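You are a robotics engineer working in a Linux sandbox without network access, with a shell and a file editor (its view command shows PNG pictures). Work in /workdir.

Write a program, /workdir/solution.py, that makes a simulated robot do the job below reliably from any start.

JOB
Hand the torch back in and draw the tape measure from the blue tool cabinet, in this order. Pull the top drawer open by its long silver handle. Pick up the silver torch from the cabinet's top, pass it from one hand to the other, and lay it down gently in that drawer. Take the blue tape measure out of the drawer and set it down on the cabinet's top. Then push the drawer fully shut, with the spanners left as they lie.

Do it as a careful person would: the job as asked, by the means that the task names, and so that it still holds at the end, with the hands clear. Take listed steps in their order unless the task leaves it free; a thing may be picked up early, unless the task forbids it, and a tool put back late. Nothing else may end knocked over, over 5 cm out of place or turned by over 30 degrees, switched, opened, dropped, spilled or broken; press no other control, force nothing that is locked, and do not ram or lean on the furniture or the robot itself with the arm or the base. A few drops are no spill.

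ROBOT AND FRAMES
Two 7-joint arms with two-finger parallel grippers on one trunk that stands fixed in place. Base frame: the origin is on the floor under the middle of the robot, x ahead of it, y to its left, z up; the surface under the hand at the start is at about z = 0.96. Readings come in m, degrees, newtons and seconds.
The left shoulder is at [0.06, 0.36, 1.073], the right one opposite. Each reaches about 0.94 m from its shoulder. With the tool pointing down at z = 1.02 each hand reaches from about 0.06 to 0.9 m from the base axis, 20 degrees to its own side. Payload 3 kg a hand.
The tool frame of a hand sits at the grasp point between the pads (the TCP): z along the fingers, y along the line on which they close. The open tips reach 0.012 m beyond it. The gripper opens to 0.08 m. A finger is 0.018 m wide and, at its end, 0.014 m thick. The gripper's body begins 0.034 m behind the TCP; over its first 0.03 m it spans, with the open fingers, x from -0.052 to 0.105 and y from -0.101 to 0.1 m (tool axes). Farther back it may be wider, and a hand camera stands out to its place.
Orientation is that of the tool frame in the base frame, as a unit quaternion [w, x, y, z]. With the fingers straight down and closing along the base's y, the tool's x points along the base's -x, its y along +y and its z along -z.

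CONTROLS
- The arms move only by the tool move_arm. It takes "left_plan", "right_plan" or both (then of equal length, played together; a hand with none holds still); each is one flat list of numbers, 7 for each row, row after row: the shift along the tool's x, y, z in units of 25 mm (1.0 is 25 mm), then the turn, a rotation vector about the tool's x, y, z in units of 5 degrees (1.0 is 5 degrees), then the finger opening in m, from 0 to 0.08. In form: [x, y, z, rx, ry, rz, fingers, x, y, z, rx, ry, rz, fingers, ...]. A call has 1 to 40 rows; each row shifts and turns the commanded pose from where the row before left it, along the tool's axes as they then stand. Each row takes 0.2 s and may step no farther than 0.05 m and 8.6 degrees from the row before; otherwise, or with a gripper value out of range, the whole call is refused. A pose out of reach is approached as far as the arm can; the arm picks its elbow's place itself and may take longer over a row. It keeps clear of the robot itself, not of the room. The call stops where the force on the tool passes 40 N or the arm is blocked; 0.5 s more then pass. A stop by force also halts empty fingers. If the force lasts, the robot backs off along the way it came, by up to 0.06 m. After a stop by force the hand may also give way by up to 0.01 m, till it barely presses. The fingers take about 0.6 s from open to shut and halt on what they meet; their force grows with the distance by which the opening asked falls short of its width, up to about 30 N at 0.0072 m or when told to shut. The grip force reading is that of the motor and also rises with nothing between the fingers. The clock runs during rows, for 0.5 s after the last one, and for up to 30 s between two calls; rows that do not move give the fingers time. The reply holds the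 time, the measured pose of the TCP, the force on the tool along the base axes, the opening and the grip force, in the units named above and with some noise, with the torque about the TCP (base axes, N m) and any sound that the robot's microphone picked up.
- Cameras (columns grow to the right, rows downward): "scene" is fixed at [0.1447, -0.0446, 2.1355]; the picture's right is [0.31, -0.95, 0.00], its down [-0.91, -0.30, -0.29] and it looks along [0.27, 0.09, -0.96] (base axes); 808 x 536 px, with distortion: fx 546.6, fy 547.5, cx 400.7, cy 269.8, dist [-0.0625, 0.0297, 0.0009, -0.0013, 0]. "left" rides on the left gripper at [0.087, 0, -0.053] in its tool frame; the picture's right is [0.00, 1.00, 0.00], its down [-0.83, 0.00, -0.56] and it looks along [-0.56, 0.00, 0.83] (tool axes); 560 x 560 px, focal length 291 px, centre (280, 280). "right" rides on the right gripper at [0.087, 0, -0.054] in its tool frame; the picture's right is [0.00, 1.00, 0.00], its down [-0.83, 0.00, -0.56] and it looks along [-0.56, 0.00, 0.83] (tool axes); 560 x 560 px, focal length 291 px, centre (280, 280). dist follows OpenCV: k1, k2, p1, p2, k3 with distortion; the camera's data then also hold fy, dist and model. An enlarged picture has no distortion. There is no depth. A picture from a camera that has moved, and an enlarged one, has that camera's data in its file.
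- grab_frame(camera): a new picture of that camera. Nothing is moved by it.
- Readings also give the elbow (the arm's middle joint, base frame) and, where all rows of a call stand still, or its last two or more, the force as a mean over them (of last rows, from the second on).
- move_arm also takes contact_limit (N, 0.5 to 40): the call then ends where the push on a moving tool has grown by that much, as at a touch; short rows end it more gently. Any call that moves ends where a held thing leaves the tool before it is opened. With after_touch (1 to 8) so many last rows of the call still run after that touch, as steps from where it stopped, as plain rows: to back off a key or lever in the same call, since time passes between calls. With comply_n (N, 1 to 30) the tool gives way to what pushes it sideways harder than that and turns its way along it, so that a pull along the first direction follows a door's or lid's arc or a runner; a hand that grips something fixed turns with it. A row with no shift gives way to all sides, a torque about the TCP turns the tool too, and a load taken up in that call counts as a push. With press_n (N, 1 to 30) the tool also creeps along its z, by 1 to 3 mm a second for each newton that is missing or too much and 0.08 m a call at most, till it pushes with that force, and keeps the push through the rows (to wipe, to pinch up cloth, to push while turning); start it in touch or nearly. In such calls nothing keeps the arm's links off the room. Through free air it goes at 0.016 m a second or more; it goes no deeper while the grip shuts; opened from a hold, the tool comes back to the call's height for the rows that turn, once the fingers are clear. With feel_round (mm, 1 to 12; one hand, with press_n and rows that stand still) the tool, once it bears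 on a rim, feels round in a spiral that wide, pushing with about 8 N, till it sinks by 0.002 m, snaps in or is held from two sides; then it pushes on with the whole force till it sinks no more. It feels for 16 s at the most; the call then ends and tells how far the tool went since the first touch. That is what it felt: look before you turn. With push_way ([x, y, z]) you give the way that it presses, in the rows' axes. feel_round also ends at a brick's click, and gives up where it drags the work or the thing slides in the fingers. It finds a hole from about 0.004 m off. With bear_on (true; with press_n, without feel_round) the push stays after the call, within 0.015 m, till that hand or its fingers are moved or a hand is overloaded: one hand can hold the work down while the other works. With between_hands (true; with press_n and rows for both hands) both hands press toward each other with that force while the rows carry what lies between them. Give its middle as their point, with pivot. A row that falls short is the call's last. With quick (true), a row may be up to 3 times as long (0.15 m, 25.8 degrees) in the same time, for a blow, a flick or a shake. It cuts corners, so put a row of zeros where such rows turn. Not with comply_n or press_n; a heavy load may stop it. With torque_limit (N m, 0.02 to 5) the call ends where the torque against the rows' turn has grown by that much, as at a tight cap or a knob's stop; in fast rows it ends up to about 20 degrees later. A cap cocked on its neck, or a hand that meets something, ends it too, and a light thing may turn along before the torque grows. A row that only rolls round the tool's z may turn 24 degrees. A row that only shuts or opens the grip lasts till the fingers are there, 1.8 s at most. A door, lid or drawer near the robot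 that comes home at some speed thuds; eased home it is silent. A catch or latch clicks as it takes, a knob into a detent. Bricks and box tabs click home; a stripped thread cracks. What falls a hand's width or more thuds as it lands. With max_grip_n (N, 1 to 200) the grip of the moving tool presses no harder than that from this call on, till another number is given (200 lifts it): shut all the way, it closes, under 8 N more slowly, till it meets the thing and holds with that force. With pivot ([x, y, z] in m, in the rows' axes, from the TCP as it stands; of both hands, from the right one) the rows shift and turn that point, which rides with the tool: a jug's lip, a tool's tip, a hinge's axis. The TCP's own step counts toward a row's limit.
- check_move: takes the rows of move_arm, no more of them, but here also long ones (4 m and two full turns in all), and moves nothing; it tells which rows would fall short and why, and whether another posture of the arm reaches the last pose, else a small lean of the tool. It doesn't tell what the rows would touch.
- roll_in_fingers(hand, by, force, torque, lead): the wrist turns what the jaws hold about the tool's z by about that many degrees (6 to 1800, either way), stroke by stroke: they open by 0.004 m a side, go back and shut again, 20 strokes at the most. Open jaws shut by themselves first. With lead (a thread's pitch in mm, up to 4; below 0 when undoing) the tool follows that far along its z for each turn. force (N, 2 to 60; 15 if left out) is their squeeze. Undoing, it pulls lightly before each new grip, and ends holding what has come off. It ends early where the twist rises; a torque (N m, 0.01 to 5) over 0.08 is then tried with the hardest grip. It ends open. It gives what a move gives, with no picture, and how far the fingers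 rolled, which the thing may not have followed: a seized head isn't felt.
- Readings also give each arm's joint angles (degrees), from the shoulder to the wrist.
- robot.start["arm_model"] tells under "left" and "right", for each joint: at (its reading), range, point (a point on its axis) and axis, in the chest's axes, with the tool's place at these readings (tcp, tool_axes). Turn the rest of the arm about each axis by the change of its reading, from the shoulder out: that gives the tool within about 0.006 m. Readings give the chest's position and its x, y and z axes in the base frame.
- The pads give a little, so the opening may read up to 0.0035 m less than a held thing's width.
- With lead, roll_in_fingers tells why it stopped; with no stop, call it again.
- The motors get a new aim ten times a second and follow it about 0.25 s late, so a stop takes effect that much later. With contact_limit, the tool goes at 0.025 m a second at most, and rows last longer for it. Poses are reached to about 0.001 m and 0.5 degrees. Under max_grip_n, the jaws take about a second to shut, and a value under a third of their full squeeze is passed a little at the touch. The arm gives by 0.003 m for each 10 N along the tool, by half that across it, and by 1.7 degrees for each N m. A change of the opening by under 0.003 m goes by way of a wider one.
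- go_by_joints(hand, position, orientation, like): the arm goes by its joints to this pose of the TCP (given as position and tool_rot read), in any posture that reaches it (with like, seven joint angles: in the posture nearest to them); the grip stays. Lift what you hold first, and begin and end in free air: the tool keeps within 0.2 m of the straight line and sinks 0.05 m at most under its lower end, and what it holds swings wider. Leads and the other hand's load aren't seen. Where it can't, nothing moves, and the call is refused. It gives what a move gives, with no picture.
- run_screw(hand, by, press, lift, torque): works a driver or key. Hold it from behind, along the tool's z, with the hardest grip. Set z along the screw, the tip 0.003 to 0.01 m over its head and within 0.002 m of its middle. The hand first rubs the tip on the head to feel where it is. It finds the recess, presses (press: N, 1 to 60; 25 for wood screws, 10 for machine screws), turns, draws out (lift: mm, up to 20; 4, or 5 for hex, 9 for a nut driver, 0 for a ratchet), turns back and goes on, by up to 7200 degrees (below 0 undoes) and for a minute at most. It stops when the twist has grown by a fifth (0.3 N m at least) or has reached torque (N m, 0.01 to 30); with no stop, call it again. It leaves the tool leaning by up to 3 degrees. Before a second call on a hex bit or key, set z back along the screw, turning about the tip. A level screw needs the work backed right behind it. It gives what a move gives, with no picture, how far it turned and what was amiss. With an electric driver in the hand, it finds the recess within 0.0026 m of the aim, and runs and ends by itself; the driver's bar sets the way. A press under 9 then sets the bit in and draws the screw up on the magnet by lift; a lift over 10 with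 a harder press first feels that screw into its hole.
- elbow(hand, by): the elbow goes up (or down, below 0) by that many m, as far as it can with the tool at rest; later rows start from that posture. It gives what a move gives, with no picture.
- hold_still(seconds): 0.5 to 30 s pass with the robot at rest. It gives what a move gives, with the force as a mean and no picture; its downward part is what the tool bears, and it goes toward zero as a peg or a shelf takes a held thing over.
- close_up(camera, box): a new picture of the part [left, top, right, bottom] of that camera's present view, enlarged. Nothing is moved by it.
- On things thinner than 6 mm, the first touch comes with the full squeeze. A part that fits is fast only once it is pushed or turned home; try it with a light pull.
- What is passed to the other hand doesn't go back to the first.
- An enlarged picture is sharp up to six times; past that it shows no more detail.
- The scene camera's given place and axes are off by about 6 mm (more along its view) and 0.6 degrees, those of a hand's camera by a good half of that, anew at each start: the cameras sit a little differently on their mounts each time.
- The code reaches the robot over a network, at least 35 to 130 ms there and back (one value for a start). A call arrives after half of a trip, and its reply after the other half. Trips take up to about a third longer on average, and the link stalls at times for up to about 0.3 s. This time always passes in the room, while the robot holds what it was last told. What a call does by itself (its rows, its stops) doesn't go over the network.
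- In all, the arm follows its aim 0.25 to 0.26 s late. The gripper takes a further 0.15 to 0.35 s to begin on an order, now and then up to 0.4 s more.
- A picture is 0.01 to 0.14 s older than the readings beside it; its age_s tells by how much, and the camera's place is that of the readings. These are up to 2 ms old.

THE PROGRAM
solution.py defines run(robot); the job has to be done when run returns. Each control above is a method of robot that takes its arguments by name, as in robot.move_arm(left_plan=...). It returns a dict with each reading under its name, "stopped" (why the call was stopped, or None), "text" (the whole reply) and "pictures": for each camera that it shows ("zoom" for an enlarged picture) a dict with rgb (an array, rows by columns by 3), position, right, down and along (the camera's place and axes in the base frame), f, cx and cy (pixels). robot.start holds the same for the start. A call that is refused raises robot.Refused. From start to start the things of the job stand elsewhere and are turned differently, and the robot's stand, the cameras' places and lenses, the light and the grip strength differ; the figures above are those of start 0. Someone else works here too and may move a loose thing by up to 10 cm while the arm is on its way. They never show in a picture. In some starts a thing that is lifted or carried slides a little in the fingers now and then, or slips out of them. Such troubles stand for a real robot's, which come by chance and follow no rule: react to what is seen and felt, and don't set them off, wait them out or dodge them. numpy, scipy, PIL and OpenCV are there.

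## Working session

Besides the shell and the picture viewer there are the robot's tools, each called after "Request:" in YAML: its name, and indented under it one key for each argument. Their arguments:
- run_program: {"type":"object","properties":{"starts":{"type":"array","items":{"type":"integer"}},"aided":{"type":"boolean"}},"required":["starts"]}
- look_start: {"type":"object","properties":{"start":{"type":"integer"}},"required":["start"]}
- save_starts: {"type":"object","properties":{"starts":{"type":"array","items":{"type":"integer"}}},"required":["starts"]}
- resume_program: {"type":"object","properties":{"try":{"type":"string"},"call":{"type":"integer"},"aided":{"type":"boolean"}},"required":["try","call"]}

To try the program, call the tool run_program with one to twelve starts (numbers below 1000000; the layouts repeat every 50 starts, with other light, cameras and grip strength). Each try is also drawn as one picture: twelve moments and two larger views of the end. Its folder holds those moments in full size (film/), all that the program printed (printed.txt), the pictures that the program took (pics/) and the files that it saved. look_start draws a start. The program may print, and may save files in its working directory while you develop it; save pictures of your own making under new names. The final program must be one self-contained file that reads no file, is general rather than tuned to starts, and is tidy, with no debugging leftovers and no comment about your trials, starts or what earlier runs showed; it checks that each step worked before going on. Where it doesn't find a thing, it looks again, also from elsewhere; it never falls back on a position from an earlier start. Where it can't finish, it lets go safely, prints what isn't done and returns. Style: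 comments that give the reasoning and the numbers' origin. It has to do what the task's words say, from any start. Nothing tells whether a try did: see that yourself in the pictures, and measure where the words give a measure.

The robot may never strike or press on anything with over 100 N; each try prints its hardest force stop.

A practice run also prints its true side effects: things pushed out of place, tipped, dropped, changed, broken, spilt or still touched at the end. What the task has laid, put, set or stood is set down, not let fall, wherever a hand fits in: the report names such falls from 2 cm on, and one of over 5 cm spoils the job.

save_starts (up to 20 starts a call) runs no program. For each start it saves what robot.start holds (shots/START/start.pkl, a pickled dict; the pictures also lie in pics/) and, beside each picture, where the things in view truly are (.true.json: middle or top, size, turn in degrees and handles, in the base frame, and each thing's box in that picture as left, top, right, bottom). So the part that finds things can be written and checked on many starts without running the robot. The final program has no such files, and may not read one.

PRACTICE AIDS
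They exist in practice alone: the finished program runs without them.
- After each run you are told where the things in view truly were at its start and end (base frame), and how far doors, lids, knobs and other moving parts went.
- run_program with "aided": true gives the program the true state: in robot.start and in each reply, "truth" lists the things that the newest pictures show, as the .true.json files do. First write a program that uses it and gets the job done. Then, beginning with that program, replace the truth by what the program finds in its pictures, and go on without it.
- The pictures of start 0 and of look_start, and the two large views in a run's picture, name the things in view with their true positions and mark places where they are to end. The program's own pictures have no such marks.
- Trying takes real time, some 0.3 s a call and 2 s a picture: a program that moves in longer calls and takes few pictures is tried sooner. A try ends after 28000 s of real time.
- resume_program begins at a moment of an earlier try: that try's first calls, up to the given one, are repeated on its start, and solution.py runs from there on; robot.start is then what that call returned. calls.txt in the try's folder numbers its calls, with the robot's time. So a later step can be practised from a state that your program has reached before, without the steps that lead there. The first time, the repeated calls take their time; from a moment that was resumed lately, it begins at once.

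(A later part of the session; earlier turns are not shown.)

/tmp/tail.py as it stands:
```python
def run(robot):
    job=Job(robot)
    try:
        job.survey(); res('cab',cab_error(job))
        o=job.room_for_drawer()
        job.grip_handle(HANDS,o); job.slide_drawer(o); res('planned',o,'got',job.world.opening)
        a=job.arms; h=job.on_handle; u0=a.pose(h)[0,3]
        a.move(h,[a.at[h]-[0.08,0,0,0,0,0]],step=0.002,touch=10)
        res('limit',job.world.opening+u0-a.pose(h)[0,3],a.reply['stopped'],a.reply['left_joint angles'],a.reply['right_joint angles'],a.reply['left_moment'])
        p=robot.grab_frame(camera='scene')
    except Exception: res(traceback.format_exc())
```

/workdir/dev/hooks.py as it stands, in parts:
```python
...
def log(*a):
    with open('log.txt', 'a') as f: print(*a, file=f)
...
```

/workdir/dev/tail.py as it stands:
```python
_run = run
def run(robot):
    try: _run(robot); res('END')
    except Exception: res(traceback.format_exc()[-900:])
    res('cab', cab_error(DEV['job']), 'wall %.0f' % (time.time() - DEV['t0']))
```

```bash
cd /workdir; cat > dev/lg <<'E'
#!/bin/bash
# lg START [from-pattern]: compact log of the last run of that start
d=$(ls -d /workdir/runs/*_start$1 | tail -1); sed -n "/${2:-.}/,\$p" $d/log.txt | grep -v '^  view' | sed -E 's/ +/ /g; s/\[ /[/g; s/ \]/]/g; s/stopped in row ([0-9]+) \((left|right) hand\)/STOP\1/; s/; the commanded.*//; s/the force on the tool changed by as much as was asked/touch/' | cut -c1-${3:-200}
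E
chmod +x dev/lg; dev/lg 10 look_in_drawer
```

```text
>> look_in_drawer ['right'] wall 30
#25 t57 R n24 [-0.156 0.11 1.189] [-4. 5. -4.] w0.0800 F [0.4, 0.2, -0.5] q [-12 -26 61 111 23 90 47] 
#28 t60 R n10 [-0.156 -0.11 1.191] [4. 5. 4.] w0.0800 F [-0.1, 0.6, 0.4] q [2 -51 25 139 24 93 13] 
 find_tape [-0.183 -0.136 0.885 145.097] q0.90 true [-0.184 -0.137 0.886 145.887 1.] 3.8s
 find_spanners [array([-0.051, -0.168, -1.387]), array([-0.053, 0.168, -4.829]), array([-0.043, -0.001, -1.817])] 1.1s
>> hand_in_torch [] wall 40
>> reach_for ['torch', ('left', 'right')] wall 40
#31 t69 R n16 [0.225 0.036 1.054] [-3. 0. 87.] w0.0800 F [0.5, 0.4, 0.4] q [9 33 31 78 -19 75 -46] 
<< grasp right cost 0.01 [0.226 0.037 0.986 -2.466 0.137 86.828] open 0.080 w 0.044 firm True
>> look_again ['right', 'torch'] wall 43
 note torch q0.83
<< now [0.229 0.096 0.979 -92.759] true [0.23 0.094 0.982 -93.113 0.]
#33 t71 R n5 [0.225 0.037 1.035] [-3. 0. 87.] w0.0800 F [-0.4, -0.7, 0.7] q [9 34 30 80 -19 73 -46] T6 
>> look_again ['right', 'torch'] wall 44
 note torch q0.81
<< now [0.229 0.095 0.979 -93.368] true [0.23 0.094 0.982 -93.113 0.]
#35 t73 R n7 [0.225 0.037 1.004] [-3. 0. 87.] w0.0800 F [0.4, 0.3, -0.2] q [7 36 32 82 -21 69 -45] T6 
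>> look_again ['right', 'torch'] wall 46
 note torch q0.75
<< now [0.228 0.097 0.979 -92.209] true [0.23 0.094 0.982 -93.113 0.]
#37 t74 R n5 [0.224 0.039 0.985] [-3. 0. 87.] w0.0800 F [-0.6, 1.0, 0.0] q [8 37 31 84 -22 67 -44] T6 
#38 t76 R n3 [0.224 0.039 0.985] [-3. 0. 87.] w0.0434 F [0.4, 0.6, 0.9] q [8 36 31 84 -22 67 -44] 
>> leave ['right'] wall 48
#39 t77 R n2 [0.225 0.039 0.99] [-3. 0. 87.] w0.0434 F [0.5, 0.2, -0.8] q [8 36 31 83 -22 68 -44] 
#40 t80 R n9 [0.225 0.042 1.06] [-3. 0. 87.] w0.0434 F [0.4, 0.3, -2.3] q [9 34 32 76 -20 77 -46] 
>> pass_torch ['right'] wall 50
>> torch_has_slid ['right'] wall 51
<< slid True [0.23 0.115 1.029 -93.23 28.556] true [0.23 0.097 1.057 -95.113 0.]
#43 t86 R n22 [0.075 0.034 1.029] [41. -22. -10.] w0.0434 F [-0.3, -0.2, -2.7] q [-2 -1 43 135 87 16 -29] 
#45 t93 L n32 [0.181 0.092 1.097] [-40. 3. -176.] w0.0797 F [0.1, 0.5, 0.0] q [133 -84 -77 106 -58 67 -117] 
>> torch_has_slid ['right'] wall 61
<< slid True [0.13 0.017 1.044 162.773 -14.39] true [0.129 0.02 1.04 163.887 47.]
#49 t101 L n32 [-0.084 0.642 1.301] [-0. -0. 19.] w0.0797 F [0.8, 0.7, -0.7] q [39 -53 -42 111 -34 110 17] 
>> torch_has_slid ['right'] wall 66
<< slid True [0.162 0.027 1.032 -177.609 5.457] true [0.129 0.02 1.04 163.887 47.]
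#52 t109 R n30 [0.244 0.101 1.026] [41. 11. 170.] w0.0434 F [1.1, 0.4, -2.1] q [-5 44 44 81 16 56 -151] 
#54 t113 L n18 [0.156 0.195 1.095] [-45. 14. -21.] w0.0797 F [0.0, 1.1, -0.2] q [114 -47 -90 114 -1 61 1] 
>> torch_has_slid ['right'] wall 75
<< slid True [0.133 0.109 1.06 -10.849 -9.059] true [0.189 0.108 1.041 -5.113 43.]
#58 t118 L n18 [-0.084 0.64 1.301] [-0. -0. 19.] w0.0797 F [-0.7, 0.3, 0.0] q [39 -52 -42 111 -34 109 16] 
>> torch_has_slid ['right'] wall 79
<< slid True [0.133 0.127 1.037 -17.391 -0.442] true [0.189 0.108 1.041 -5.113 43.]
#61 t121 R n6 [0.283 0.077 1.029] [45. -2. 161.] w0.0434 F [-0.1, 0.0, -2.5] q [-8 43 44 86 19 42 -151] 
#63 t126 L n18 [0.187 0.192 1.101] [-38. 18. -30.] w0.0797 F [0.5, 1.0, 0.2] q [125 -46 -98 101 -4 72 -4] 
>> torch_has_slid ['right'] wall 86
<< slid True [0.192 0.098 1.051 -21.503 -4.537] true [0.23 0.093 1.039 -15.113 45.]
#67 t130 L n18 [-0.084 0.639 1.301] [-0. 0. 19.] w0.0797 F [0.1, 0.4, -0.1] q [38 -52 -42 111 -33 109 16] 
>> torch_has_slid ['right'] wall 90
<< slid True [0.196 0.115 1.033 -29.083 3.685] true [0.231 0.093 1.039 -15.113 45.]
#70 t134 R n8 [0.249 0.1 1.029] [44. 13. 179.] w0.0433 F [0.4, 0.2, -2.1] q [-8 47 47 79 15 56 -160] 
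#72 t138 L n18 [0.138 0.177 1.103] [-41. 6. -12.] w0.0797 F [-0.4, -0.8, -0.3] q [107 -37 -84 122 4 52 6] 
>> torch_has_slid ['right'] wall 97
<< slid True [0.159 0.093 1.051 -3.243 -5.42] true [0.194 0.1 1.039 2.887 46.]
RES Traceback (most recent call last):
 File "solution.py", line 1585, in run
 try: _run(robot); res('END')
 ~~~~^^^^^^^
 File "solution.py", line 1498, in run
 job.hand_in_torch()
 ~~~~~~~~~~~~~~~~~^^
 File "solution.py", line 1570, in g
 out = f(self, *a, **k)
 File "solution.py", line 1459, in hand_in_torch
 self.pass_torch(hand)
 ~~~~~~~~~~~~~~~^^^^^^
 File "solution.py", line 1570, in g
 out = f(self, *a, **k)
 File "solution.py", line 1444, in pass_torch
 raise Stuck("the torch could not be passed to the other hand")
<run_path>.Stuck: the torch could not be passed to the other hand

RES cab [0.4 0.89 -0.11] wall 97
```

```bash
cd /workdir; ls; ls dev dev/src; wc -l dev/src/*; cat dev/build.sh; cat dev/src/p1_geometry.py
```

```text
__pycache__
dev
pics
runs
shots
solution.py
start0
dev:
build.sh
common.py
grid.py
hooks.py
lg
lib0.py
mounts.npy
off.py
s2.png
sheet.png
sheet.py
src
tail.py
tri.py
tv1.py
tv2.py

dev/src:
p1_geometry.py
p2_vision.py
p3_model.py
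p4_arms.py
p5_job.py
  125 dev/src/p1_geometry.py
  333 dev/src/p2_vision.py
  451 dev/src/p3_model.py
  125 dev/src/p4_arms.py
  466 dev/src/p5_job.py
 1500 total
#!/bin/bash
# build.sh [tail.py ...]: solution.py from the parts, with dev hooks if a tail is named
cd /workdir; cat dev/src/p*.py > solution.py
if [ -n "$1" ]; then cat dev/hooks.py "$@" >> solution.py; fi
python3 -m py_compile solution.py && python3 -m pyflakes solution.py 2>/dev/null | head
"""Put the torch into the tool cabinet's top drawer and take the tape measure out.

The cabinet and the things on and in it are found by fitting their known shapes to
the pictures.  Grasps and paths are then searched against a model of the hands and
of all that was found, checked for reach, and carried out with the last stretch
under a force limit.

All places are in the cabinet's frame: the origin lies on the floor under the middle
of its front face, u runs into it, v to the left and z up.  Lengths are in metres and
angles in degrees.  A pose is a 4 x 4 matrix; most functions also take a stack of them.
"""
from collections import namedtuple

import cv2
import numpy as np
from scipy.spatial.transform import Rotation

HANDS = ("left", "right")
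OTHER = {"left": "right", "right": "left"}
RANDOM = np.random.default_rng(0)

# The cabinet's make, as measured on it by triangulation and touch.
DEPTH, HALF_WIDTH = 0.46, 0.34      # the top, over its rim
MAT_Z, RIM_Z, RIM_WIDTH = 0.96, 0.968, 0.01
RAIL_Z = 0.93                       # underside of the rail above the top drawer
FLOOR_Z, WALL_Z, PANEL_Z = 0.852, 0.912, 0.928      # drawer: floor, walls, front panel
DRAWER_FRONT, DRAWER_BACK, DRAWER_HALF = 0.02, 0.422, 0.30      # its inside when shut
HANDLE_U, HANDLE_Z, HANDLE_HALF, HANDLE_THICK = -0.032, 0.916, 0.288, 0.024
TRAVEL = 0.375                      # of the drawer's runners

# The torch: x runs along it from its middle to its head.  Radii at these stations.
TORCH_STATIONS = (-0.0835, 0.023, 0.042, 0.0835)
TORCH_RADII = (0.015, 0.015, 0.022, 0.022)
# The tape measure: the origin is the middle of its reel, y the reel's axis and z up
# when it stands on its foot.  Half of its length, thickness and height.
TAPE_HALF = np.array([0.036, 0.018, 0.0335])
SPANNER_HALF = np.array([0.087, 0.015, 0.0045])


# ---------------------------------------------------------------- geometry

def unit(v):
    return v / (np.linalg.norm(v, axis=-1, keepdims=True) + 1e-12)


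def triples(x, y, z):
    return np.stack(np.broadcast_arrays(x, y, z), -1).astype(float)


def shift(x=0.0, y=0.0, z=0.0):
    step = triples(x, y, z)
    pose = np.tile(np.eye(4), step.shape[:-1] + (1, 1))
    pose[..., :3, 3] = step
    return pose


def turn(x=0.0, y=0.0, z=0.0):
    """The turn by the rotation vector (x, y, z)."""
    vector = triples(x, y, z)
    pose = np.tile(np.eye(4), vector.shape[:-1] + (1, 1))
    matrix = Rotation.from_rotvec(vector.reshape(-1, 3), degrees=True).as_matrix()
    pose[..., :3, :3] = matrix.reshape(vector.shape[:-1] + (3, 3))
    return pose


def turn_of(pose):
    return Rotation.from_matrix(pose[..., :3, :3]).as_rotvec(degrees=True)


def placed(pose, points):
    """Points given in a frame of this pose, in the frame round it."""
    return np.asarray(points) @ np.swapaxes(pose[..., :3, :3], -1, -2) + pose[..., None, :3, 3]


def flat_pose(spot, z):
    """The pose at height z for spot = (u, v, heading)."""
    spot = np.asarray(spot, float)
    return shift(spot[..., 0], spot[..., 1], z) @ turn(z=spot[..., 2])


def heading(vector):
    return np.degrees(np.arctan2(vector[..., 1], vector[..., 0]))


def wrapped(angle):
    return (angle + 180) % 360 - 180


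def lattice(*axes):
    return np.stack(np.meshgrid(*axes, indexing="ij"), -1).reshape(-1, len(axes))


def search(cost, centre, spread, rounds=12, count=80):
    """Minimise cost (rows of parameters -> numbers) by the cross-entropy method.

    It needs no gradients, and neither picture scores nor clearances have useful ones.
    """
    best = centre = np.array(centre, float)
    spread = np.array(spread, float)
    for _ in range(rounds):
        rows = centre + spread * RANDOM.standard_normal((count, len(centre)))
        rows[0], rows[1] = best, centre
        costs = cost(rows)
        elite = rows[np.argsort(costs)[:count // 8]]
        best, centre = elite[0], elite.mean(0)
        spread = 0.3 * spread + 0.7 * elite.std(0)
    return best, costs.min()


def best_fits(score, grid, spread, tries=6):
    """(parameters, score) of the best places of a grid, each polished; the best first.

    spread is about the grid's step.  Neighbours of a place already taken are passed
    over, so that the tries go to different peaks.
    """
    scores = np.concatenate([score(grid[i:i + 4000]) for i in range(0, len(grid), 4000)])
    fits = []
    for _ in range(tries):
        seed = grid[np.argmax(scores)]
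        scores[np.all(np.abs(grid - seed) <= 2.5 * np.array(spread), axis=1)] = -np.inf
        row, cost = search(lambda rows: -score(rows), seed, spread)
        fits.append((row, -cost))
    return sorted(fits, key=lambda fit: -fit[1])
```

```bash
cd /workdir; cat dev/src/p2_vision.py
```

```text
# ---------------------------------------------------------------- pictures

class View:
    """One picture with its camera.  Readings are NaN where it shows nothing of a point."""

    def __init__(self, picture, frame, mount=(0, 0, 0)):
        """frame takes base axes to the working ones; mount corrects the camera's place."""
        self.lens = picture
        axes = np.column_stack([picture["right"], picture["down"], picture["along"]])
        self.axes = frame[:3, :3] @ axes
        self.eye = placed(frame, [picture["position"]])[0] + self.axes @ mount
        self.screens = []
        red, green, blue = cv2.split(cv2.GaussianBlur(picture["rgb"].astype(np.float32), (0, 0), 0.8))
        # Logarithms and ratios do not change with the lighting; the added constants
        # keep the grain of dark pixels from counting as contrast or colour.
        warm = np.maximum(red, green)
        self.layers = {"light": np.log((red + green + blue) / 3 + 10),
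                       "blue": (blue - warm) / (blue + warm + 20),
                       "brass": (np.minimum(red, green) - blue) / (blue + warm + 20)}

    def reframe(self, spot):
        step = np.linalg.inv(flat_pose(spot, 0))
        self.axes, self.eye = step[:3, :3] @ self.axes, placed(step, [self.eye])[0]

    def project(self, points):
        """Pixel columns and rows, counted from the picture's corner, and depths."""
        x, y, depth = np.moveaxis((points - self.eye) @ self.axes, -1, 0)
        depth = np.maximum(depth, 1e-3)
        x, y = np.clip(x / depth, -2, 2), np.clip(y / depth, -2, 2)
        if "dist" in self.lens:
            k1, k2, p1, p2, k3 = self.lens["dist"]
            r2 = x * x + y * y
            gain = 1 + r2 * (k1 + r2 * (k2 + r2 * k3))
            x, y = (x * gain + 2 * p1 * x * y + p2 * (r2 + 2 * x * x),
                    y * gain + 2 * p2 * x * y + p1 * (r2 + 2 * y * y))
        return (self.lens["cx"] + self.lens["f"] * x,
                self.lens["cy"] + self.lens.get("fy", self.lens["f"]) * y, depth)

    def blank(self, balls):
        """Take what these balls (x, y, z, radius) cover out of the picture."""
        covered = np.zeros(self.layers["light"].shape, np.uint8)
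        for column, row, depth, radius in zip(*self.project(balls[:, :3]), balls[:, 3]):
            if depth > 2 * radius:
                size = 1.2 * (radius + 0.002) * self.lens["f"] / depth
                cv2.circle(covered, (int(column), int(row)), int(size), 1, -1)
        for layer in self.layers.values():
            layer[covered > 0] = np.nan

    def read(self, layer, points):
        column, row, _ = self.project(points)
        column = np.where(self.screened(points), -9, column)
        maps = [(m - 0.5).astype(np.float32).reshape(-1, m.shape[-1]) for m in (column, row)]
        values = cv2.remap(self.layers[layer], *maps, cv2.INTER_LINEAR, borderValue=np.nan)
        return values.reshape(column.shape)

    def screened(self, points):
        """Which points in the drawer lie behind a screen: a level sheet (u from, u to, z)."""
        hidden = np.zeros(points.shape[:-1], bool)
        for near, far, z in self.screens:
            share = (z - points[..., 2]) / (self.eye[2] - points[..., 2] + 1e-9)
            u = points[..., 0] + share * (self.eye[0] - points[..., 0])
            hidden |= (share > 0) & (share < 1) & (u > near) & (u < far)
        return hidden & (points[..., 2] < RAIL_Z)

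    def step(self, layer, inside, outside, scale):
        """How much higher the layer is inside than outside, from -1 to 1.

        Saturating at scale makes a long faint edge count for more than one glint.
        """
        return np.tanh((self.read(layer, inside) - self.read(layer, outside)) / scale)


def agreement(votes):
    """The mean of the votes (places x points, one array a view) that could be read.

    Half of one view's points are added as abstentions where fewer than all of them
    were seen, so that a glimpse of a thing never scores as high as the whole of it.
    """
    full = votes[0].shape[-1]
    votes = np.concatenate(votes, -1)
    seen = np.isfinite(votes).sum(-1)
    return np.nansum(votes, -1) / np.maximum(seen, (seen + full) / 2)


def camera_mount(picture, tool, opening):
    """How far a hand's camera sits off its given place, along the camera's axes.

    The border between each dark pad and its white finger is always in view at a
    known place.  Its three corners in the tool's frame are from the gripper's shape.
    """
    view = View(picture, np.linalg.inv(tool))
    corners = np.array([[0.009, 0.0095, 0.0085], [0.009, 0.0095, -0.0046], [-0.009, 0.0083, -0.0054]])
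    share = np.linspace(0.1, 0.9, 8)[:, None]
    border = np.vstack([a + share * (b - a) for a, b in zip(corners, corners[1:])]) + [0, opening / 2, 0]
    to_white = np.repeat([[0, 1, 0], [0, 0.5, -0.87]], len(share), axis=0)
    border, to_white = (np.vstack([a, a * [1, -1, 1]]) for a in (border, to_white))

    def score(mounts):
        points = border - (mounts @ view.axes.T)[:, None]
        return agreement([view.step("light", points + gap * to_white, points - gap * to_white, 1.0)
                          for gap in (0.0005, 0.0015)])

    # The mounts are off by some 3.5 mm; the grid covers more than twice that.
    steps = np.arange(-0.009, 0.0091, 0.001)
    mount, quality = best_fits(score, lattice(steps, steps, steps), [0.001] * 3, tries=2)[0]
    return mount if quality > 0.3 else np.zeros(3)


def rim_score(views, spots, gap):
    """How well a blue rim runs round a grey mat for cabinets at these spots (x, y, heading)."""
    share = np.linspace(-0.95, 0.95, 14)
    edge = np.vstack([triples(side, share, 0) for side in (-1, 1)] + [triples(share, side, 0) for side in (-1, 1)])
    outward = np.trunc(edge)
    edge = edge * [DEPTH / 2 - RIM_WIDTH, HALF_WIDTH - RIM_WIDTH, 0] + [DEPTH / 2, 0, 0]
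    poses = flat_pose(spots, 0)
    points, outward = placed(poses, edge), outward @ np.swapaxes(poses[:, :3, :3], 1, 2)
    votes = []
    for view in views:
        # Where the rim's inner wall faces the camera, the blue begins down at the mat.
        points[..., 2] = np.where(((view.eye - points) * outward).sum(-1) < 0, MAT_Z, RIM_Z)
        votes.append(view.step("blue", points + gap * outward, points - gap * outward, 0.1))
    return votes


def find_cabinet(views):
    """The cabinet's spot, to some 15 mm, from views in base axes; None if it isn't seen."""
    for view in views:
        # Thicken the rim to the grid's step, or the grid would miss it.
        size = int(0.012 * view.lens["f"] / (view.eye[2] - MAT_Z)) | 1
        view.layers["blue"] = cv2.dilate(view.layers["blue"], np.ones((size, size), np.uint8))

    def score(spots):
        return sum(np.nansum(votes, -1) for votes in rim_score(views, spots, 0.012))

    # Anywhere in reach, with its front turned more or less to the robot.
    grid = lattice(np.arange(0.2, 0.9, 0.015), np.arange(-0.7, 0.7, 0.015), np.arange(-60, 61, 3))
    grid = grid[np.abs(grid[:, 2] - heading(grid)) < 40]
    spot, votes = best_fits(score, grid, [0.012, 0.012, 2.5], tries=8)[0]
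    return spot if votes > 20 else None


def refine_cabinet(views):
    """The spot of the cabinet near the views' origin, and the quality of the fit."""
    grid = lattice(np.arange(-0.04, 0.041, 0.005), np.arange(-0.04, 0.041, 0.005), np.arange(-4, 4.1, 1))
    spot, _ = best_fits(lambda s: agreement(rim_score(views, s, 0.005)), grid, [0.004, 0.004, 0.8], tries=3)[0]
    spot, cost = search(lambda s: -agreement(rim_score(views, s, 0.002)), spot, [0.002, 0.002, 0.4])
    return spot, -cost


def lying_torch(spots, level):
    """It rests on the rims of its head and its tail, which raises the head by 3 degrees."""
    return flat_pose(spots, level + 0.019) @ turn(y=-3)


def torch_score(views, poses, gap=0.003):
    """How well the outline of a torch at these poses has bright metal in it and less outside."""
    stations = np.linspace(-0.078, 0.078, 12)
    radius = np.interp(stations, TORCH_STATIONS, TORCH_RADII)[:, None]
    middle = placed(poses, triples(stations, 0, 0))
    ends = placed(poses, triples([TORCH_STATIONS[0], TORCH_STATIONS[-1]], 0, 0))
    end_radius = np.array([[TORCH_RADII[0]], [TORCH_RADII[-1]]])
    axis = poses[:, None, :3, 0]
    votes = []
    for view in views:
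        side = unit(np.cross(axis, middle - view.eye))
        parts = []
        for across in (side, -side):
            outside = middle + (radius + gap) * across
            parts += [view.step("light", middle + (radius - gap) * across, outside, 0.4),
                      view.step("light", middle + 0.25 * radius * across, outside, 0.4)]
        # Each round end shows as an ellipse, whose outer half belongs to the outline.
        sight = unit(ends - view.eye)
        side = unit(np.cross(axis, sight))
        outward = unit(np.cross(sight, side)) * [[-1], [1]]
        bulge = np.cross(side, axis)
        bulge *= np.sign((bulge * outward).sum(-1, keepdims=True))
        for sideways in (-0.6, -0.2, 0.2, 0.6):
            edge = ends + end_radius * (sideways * side + np.sqrt(1 - sideways ** 2) * bulge)
            parts.append(view.step("light", edge - gap * outward, edge + gap * outward, 0.4))
        votes.append(np.concatenate(parts, -1))
    return agreement(votes)


def find_torch(views, area, level):
    """Pose and quality of the best torch lying at this level in area = (u from, u to, v from, v to)."""
    grid = lattice(np.arange(area[0], area[1], 0.012), np.arange(area[2], area[3], 0.012), np.arange(0, 360, 15))
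    fits = best_fits(lambda s: torch_score(views, lying_torch(s, level), 0.007), grid, [0.008, 0.008, 8], tries=4)
    # Both ends look much alike at first, so each fit is also tried the other way round.
    seeds = [spot + [0, 0, flip] for spot, _ in fits for flip in (0, 180)]
    spot, cost = min((search(lambda s: -torch_score(views, lying_torch(s, level)), seed, [0.005, 0.005, 4])
                      for seed in seeds), key=lambda fit: fit[1])
    return lying_torch(spot, level), -cost


def find_oil_can(views):
    """Pose (x along the spout) and quality of the blue can with its brass spout."""
    def body_score(spots):
        axis = triples(spots[:, :1], spots[:, 1:2], MAT_Z + np.linspace(0.01, 0.065, 6))
        votes = []
        for view in views:
            side = unit(np.cross([0, 0, 1], axis - view.eye))
            votes += [np.concatenate([view.step("blue", axis + r * side, axis + np.sign(r) * 0.047 * side, 0.15)
                                      for r in (-0.032, -0.01, 0.01, 0.032)], -1)]
        return agreement(votes)

    def spout_score(spots):
        spout = placed(flat_pose(spots, MAT_Z), triples(
            [0, 0, 0.01, 0.02, 0.03, 0.045, 0.06, 0.075, 0.09, 0.105], 0,
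            [0.105, 0.12, 0.155, 0.165, 0.172, 0.178, 0.181, 0.183, 0.183, 0.183]))
        return agreement([np.tanh(view.read("brass", spout) / 0.15) for view in views])

    grid = lattice(np.arange(0.04, DEPTH - 0.04, 0.008), np.arange(0.04 - HALF_WIDTH, HALF_WIDTH - 0.04, 0.008))
    body, quality = best_fits(body_score, grid, [0.006, 0.006], tries=3)[0]
    near = np.arange(-0.008, 0.009, 0.004)
    spot, _ = best_fits(spout_score, lattice(body[0] + near, body[1] + near, np.arange(0, 360, 3)),
                        [0.003, 0.003, 3], tries=2)[0]
    return flat_pose(spot, MAT_Z), quality


def find_jug(views):
    """Pose and quality of the clear jug, which shows by the bright lines of its rim and foot."""
    angle = np.radians(np.arange(0, 360, 10))
    ring = triples(np.cos(angle), np.sin(angle), 0)

    def score(spots):
        votes = []
        for view in views:
            parts = []
            for radius, height, points in ((0.0585, 0.145, ring), (0.042, 0.003, ring[::2])):
                centre = triples(spots[:, :1], spots[:, 1:], MAT_Z + height)
                parts.append(view.step("light", centre + radius * points, centre + (radius + 0.006) * points, 0.1))
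            votes.append(np.concatenate(parts, -1))
        return agreement(votes)

    grid = lattice(np.arange(0.05, DEPTH - 0.05, 0.003), np.arange(0.05 - HALF_WIDTH, HALF_WIDTH - 0.05, 0.003))
    spot, quality = best_fits(score, grid, [0.003, 0.003], tries=3)[0]
    return shift(*spot, MAT_Z), quality


def find_spanners(views, area):
    """Poses of the spanners in the drawer: thin bright bars with dark floor round them."""
    along = np.linspace(-0.06, 0.06, 9)
    ends = np.array([-1, -1, 1, 1])
    inside = triples(np.r_[along, along, 0.072 * ends], np.r_[0 * along, 0 * along, 0.008 * np.array([-1, 1, -1, 1])], 0)
    outside = triples(np.r_[along, along, 0.097 * ends], np.r_[0 * along + 0.012, 0 * along - 0.012, 0 * ends], 0)

    def score(spots):
        poses = flat_pose(spots, FLOOR_Z + SPANNER_HALF[2])
        return agreement([view.step("light", placed(poses, inside), placed(poses, outside), 0.4) for view in views])

    grid = lattice(np.arange(area[0], area[1], 0.02), np.arange(area[2], area[3], 0.007), np.arange(-90, 90, 6))
    across = grid[np.abs(grid[:, 2]) > 45]
    grid = np.vstack([grid, across + [0.007, 0, 0], across + [0.014, 0, 0]])
    spanners = []
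    for spot, quality in best_fits(score, grid, [0.015, 0.006, 4], tries=10):
        pose = flat_pose(spot, FLOOR_Z + SPANNER_HALF[2])
        if quality > 0.55 and all(abs((np.linalg.inv(known) @ pose)[1, 3]) > 0.025 for known in spanners):
            spanners.append(pose)
    return spanners


def tape_surface():
    """Patches of the tape measure's skin: points, normals and whether they are blue; and its edges."""
    patches, edges = [], []
    for x, z in lattice(*[np.arange(-0.030, 0.031, 0.004)] * 2):
        for side in (-1, 1):
            # Each face has a blue disc, with a black label on one and a steel clip on the other.
            covered = abs(x) < 0.008 if side > 0 else abs(x) < 0.018 and abs(z) < 0.010
            on_disc = np.hypot(x, z) < 0.024
            if np.hypot(x, z) < 0.033:
                patches.append([x, side * (0.0175 if on_disc else 0.015), z, 0, side, 0, on_disc and not covered])
    for angle in range(0, 360, 7):
        radial = np.array([np.cos(np.radians(angle)), 0, np.sin(np.radians(angle))])
        # The case is round on top and nearly square at its foot.
        power = 2.2 if angle < 180 else 4.5
        point = 0.033 * radial / np.linalg.norm(radial, power)
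        normal = unit(np.sign(radial) * np.abs(radial) ** (power - 1))
        for y in np.arange(-0.014, 0.015, 0.004):
            button = abs(angle - 48) < 15 and abs(y) < 0.008
            patches.append([*(point + 0.003 * button * normal + [0, y, 0]), *normal, button])
        for side in (-1, 1):
            if angle % 21 == 0:
                patches.append([*(0.024 * radial + [0, side * 0.0165, 0]), *radial, True])
            if angle % 14 == 0:
                edges += [[*(point + [0, side * 0.014, 0]), *(np.cos(a) * normal + [0, side * np.sin(a), 0])]
                          for a in (0.1, 0.55, 1.0, 1.45)]
    return np.array(patches), np.array(edges)


TAPE_PATCHES, TAPE_EDGES = tape_surface()


def tape_score(views, poses, every=1):
    """How much blue a tape measure at these poses accounts for, and how well its dark outline fits."""
    patches, edges = TAPE_PATCHES[::every], TAPE_EDGES[::every]
    to_world = np.swapaxes(poses[:, :3, :3], 1, 2)
    points, normals = placed(poses, patches[:, :3]), patches[:, 3:6] @ to_world
    rims, outward = placed(poses, edges[:, :3]), edges[:, 3:] @ to_world
    total = 0
    for view in views:
        facing = np.maximum(0, (normals * unit(view.eye - points)).sum(-1))
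        blue = np.clip(view.read("blue", points) / 0.08 - 0.4, 0, 1)
        # A face seen square on has some 70 blue patches.
        total += every * np.nansum(facing * np.where(patches[:, 6], 2 * blue - 1, -blue), -1) / 70
        grazing = np.exp(-((outward * unit(view.eye - rims)).sum(-1) / 0.2) ** 2)
        darker = view.step("light", rims + 0.002 * outward, rims - 0.002 * outward, 0.25)
        total += 0.5 * np.nansum(grazing * darker, -1) / grazing.sum(-1)
    return total


def resting_tape(spots, level, roll):
    """Standing on its foot (roll 0) or lying on one of its faces (roll 90 or -90)."""
    return flat_pose(spots, level + TAPE_HALF[1 if roll else 2]) @ turn(x=roll)


def find_tape(views, area, level):
    """Pose and quality of the best tape measure resting at this level in the area."""
    # Only places with some blue near them in a picture are worth a fit.
    places = lattice(np.arange(area[0], area[1], 0.01), np.arange(area[2], area[3], 0.01))
    cloud = triples(places[:, :1], places[:, 1:], level + 0.033) + 0.009 * lattice(*[np.arange(-3, 4)] * 3)
    blue = sum((view.read("blue", cloud) > 0.08).sum(-1) for view in views)
    places = places[np.argsort(-blue)[:250]]
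    grid = np.array([[*place, yaw] for place in places for yaw in range(0, 360, 24)])
    fits = []
    for roll in (0, 90, -90):
        def score(spots, every=1):
            return tape_score(views, resting_tape(spots, level, roll), every)
        for spot, _ in best_fits(lambda spots: score(spots, 5), grid, [0.006, 0.006, 12], tries=2 if roll else 4):
            spot, cost = search(lambda spots: -score(spots), spot, [0.003, 0.003, 6], rounds=8, count=40)
            fits.append((resting_tape(spot, level, roll), -cost))
    return max(fits, key=lambda fit: fit[1])
```

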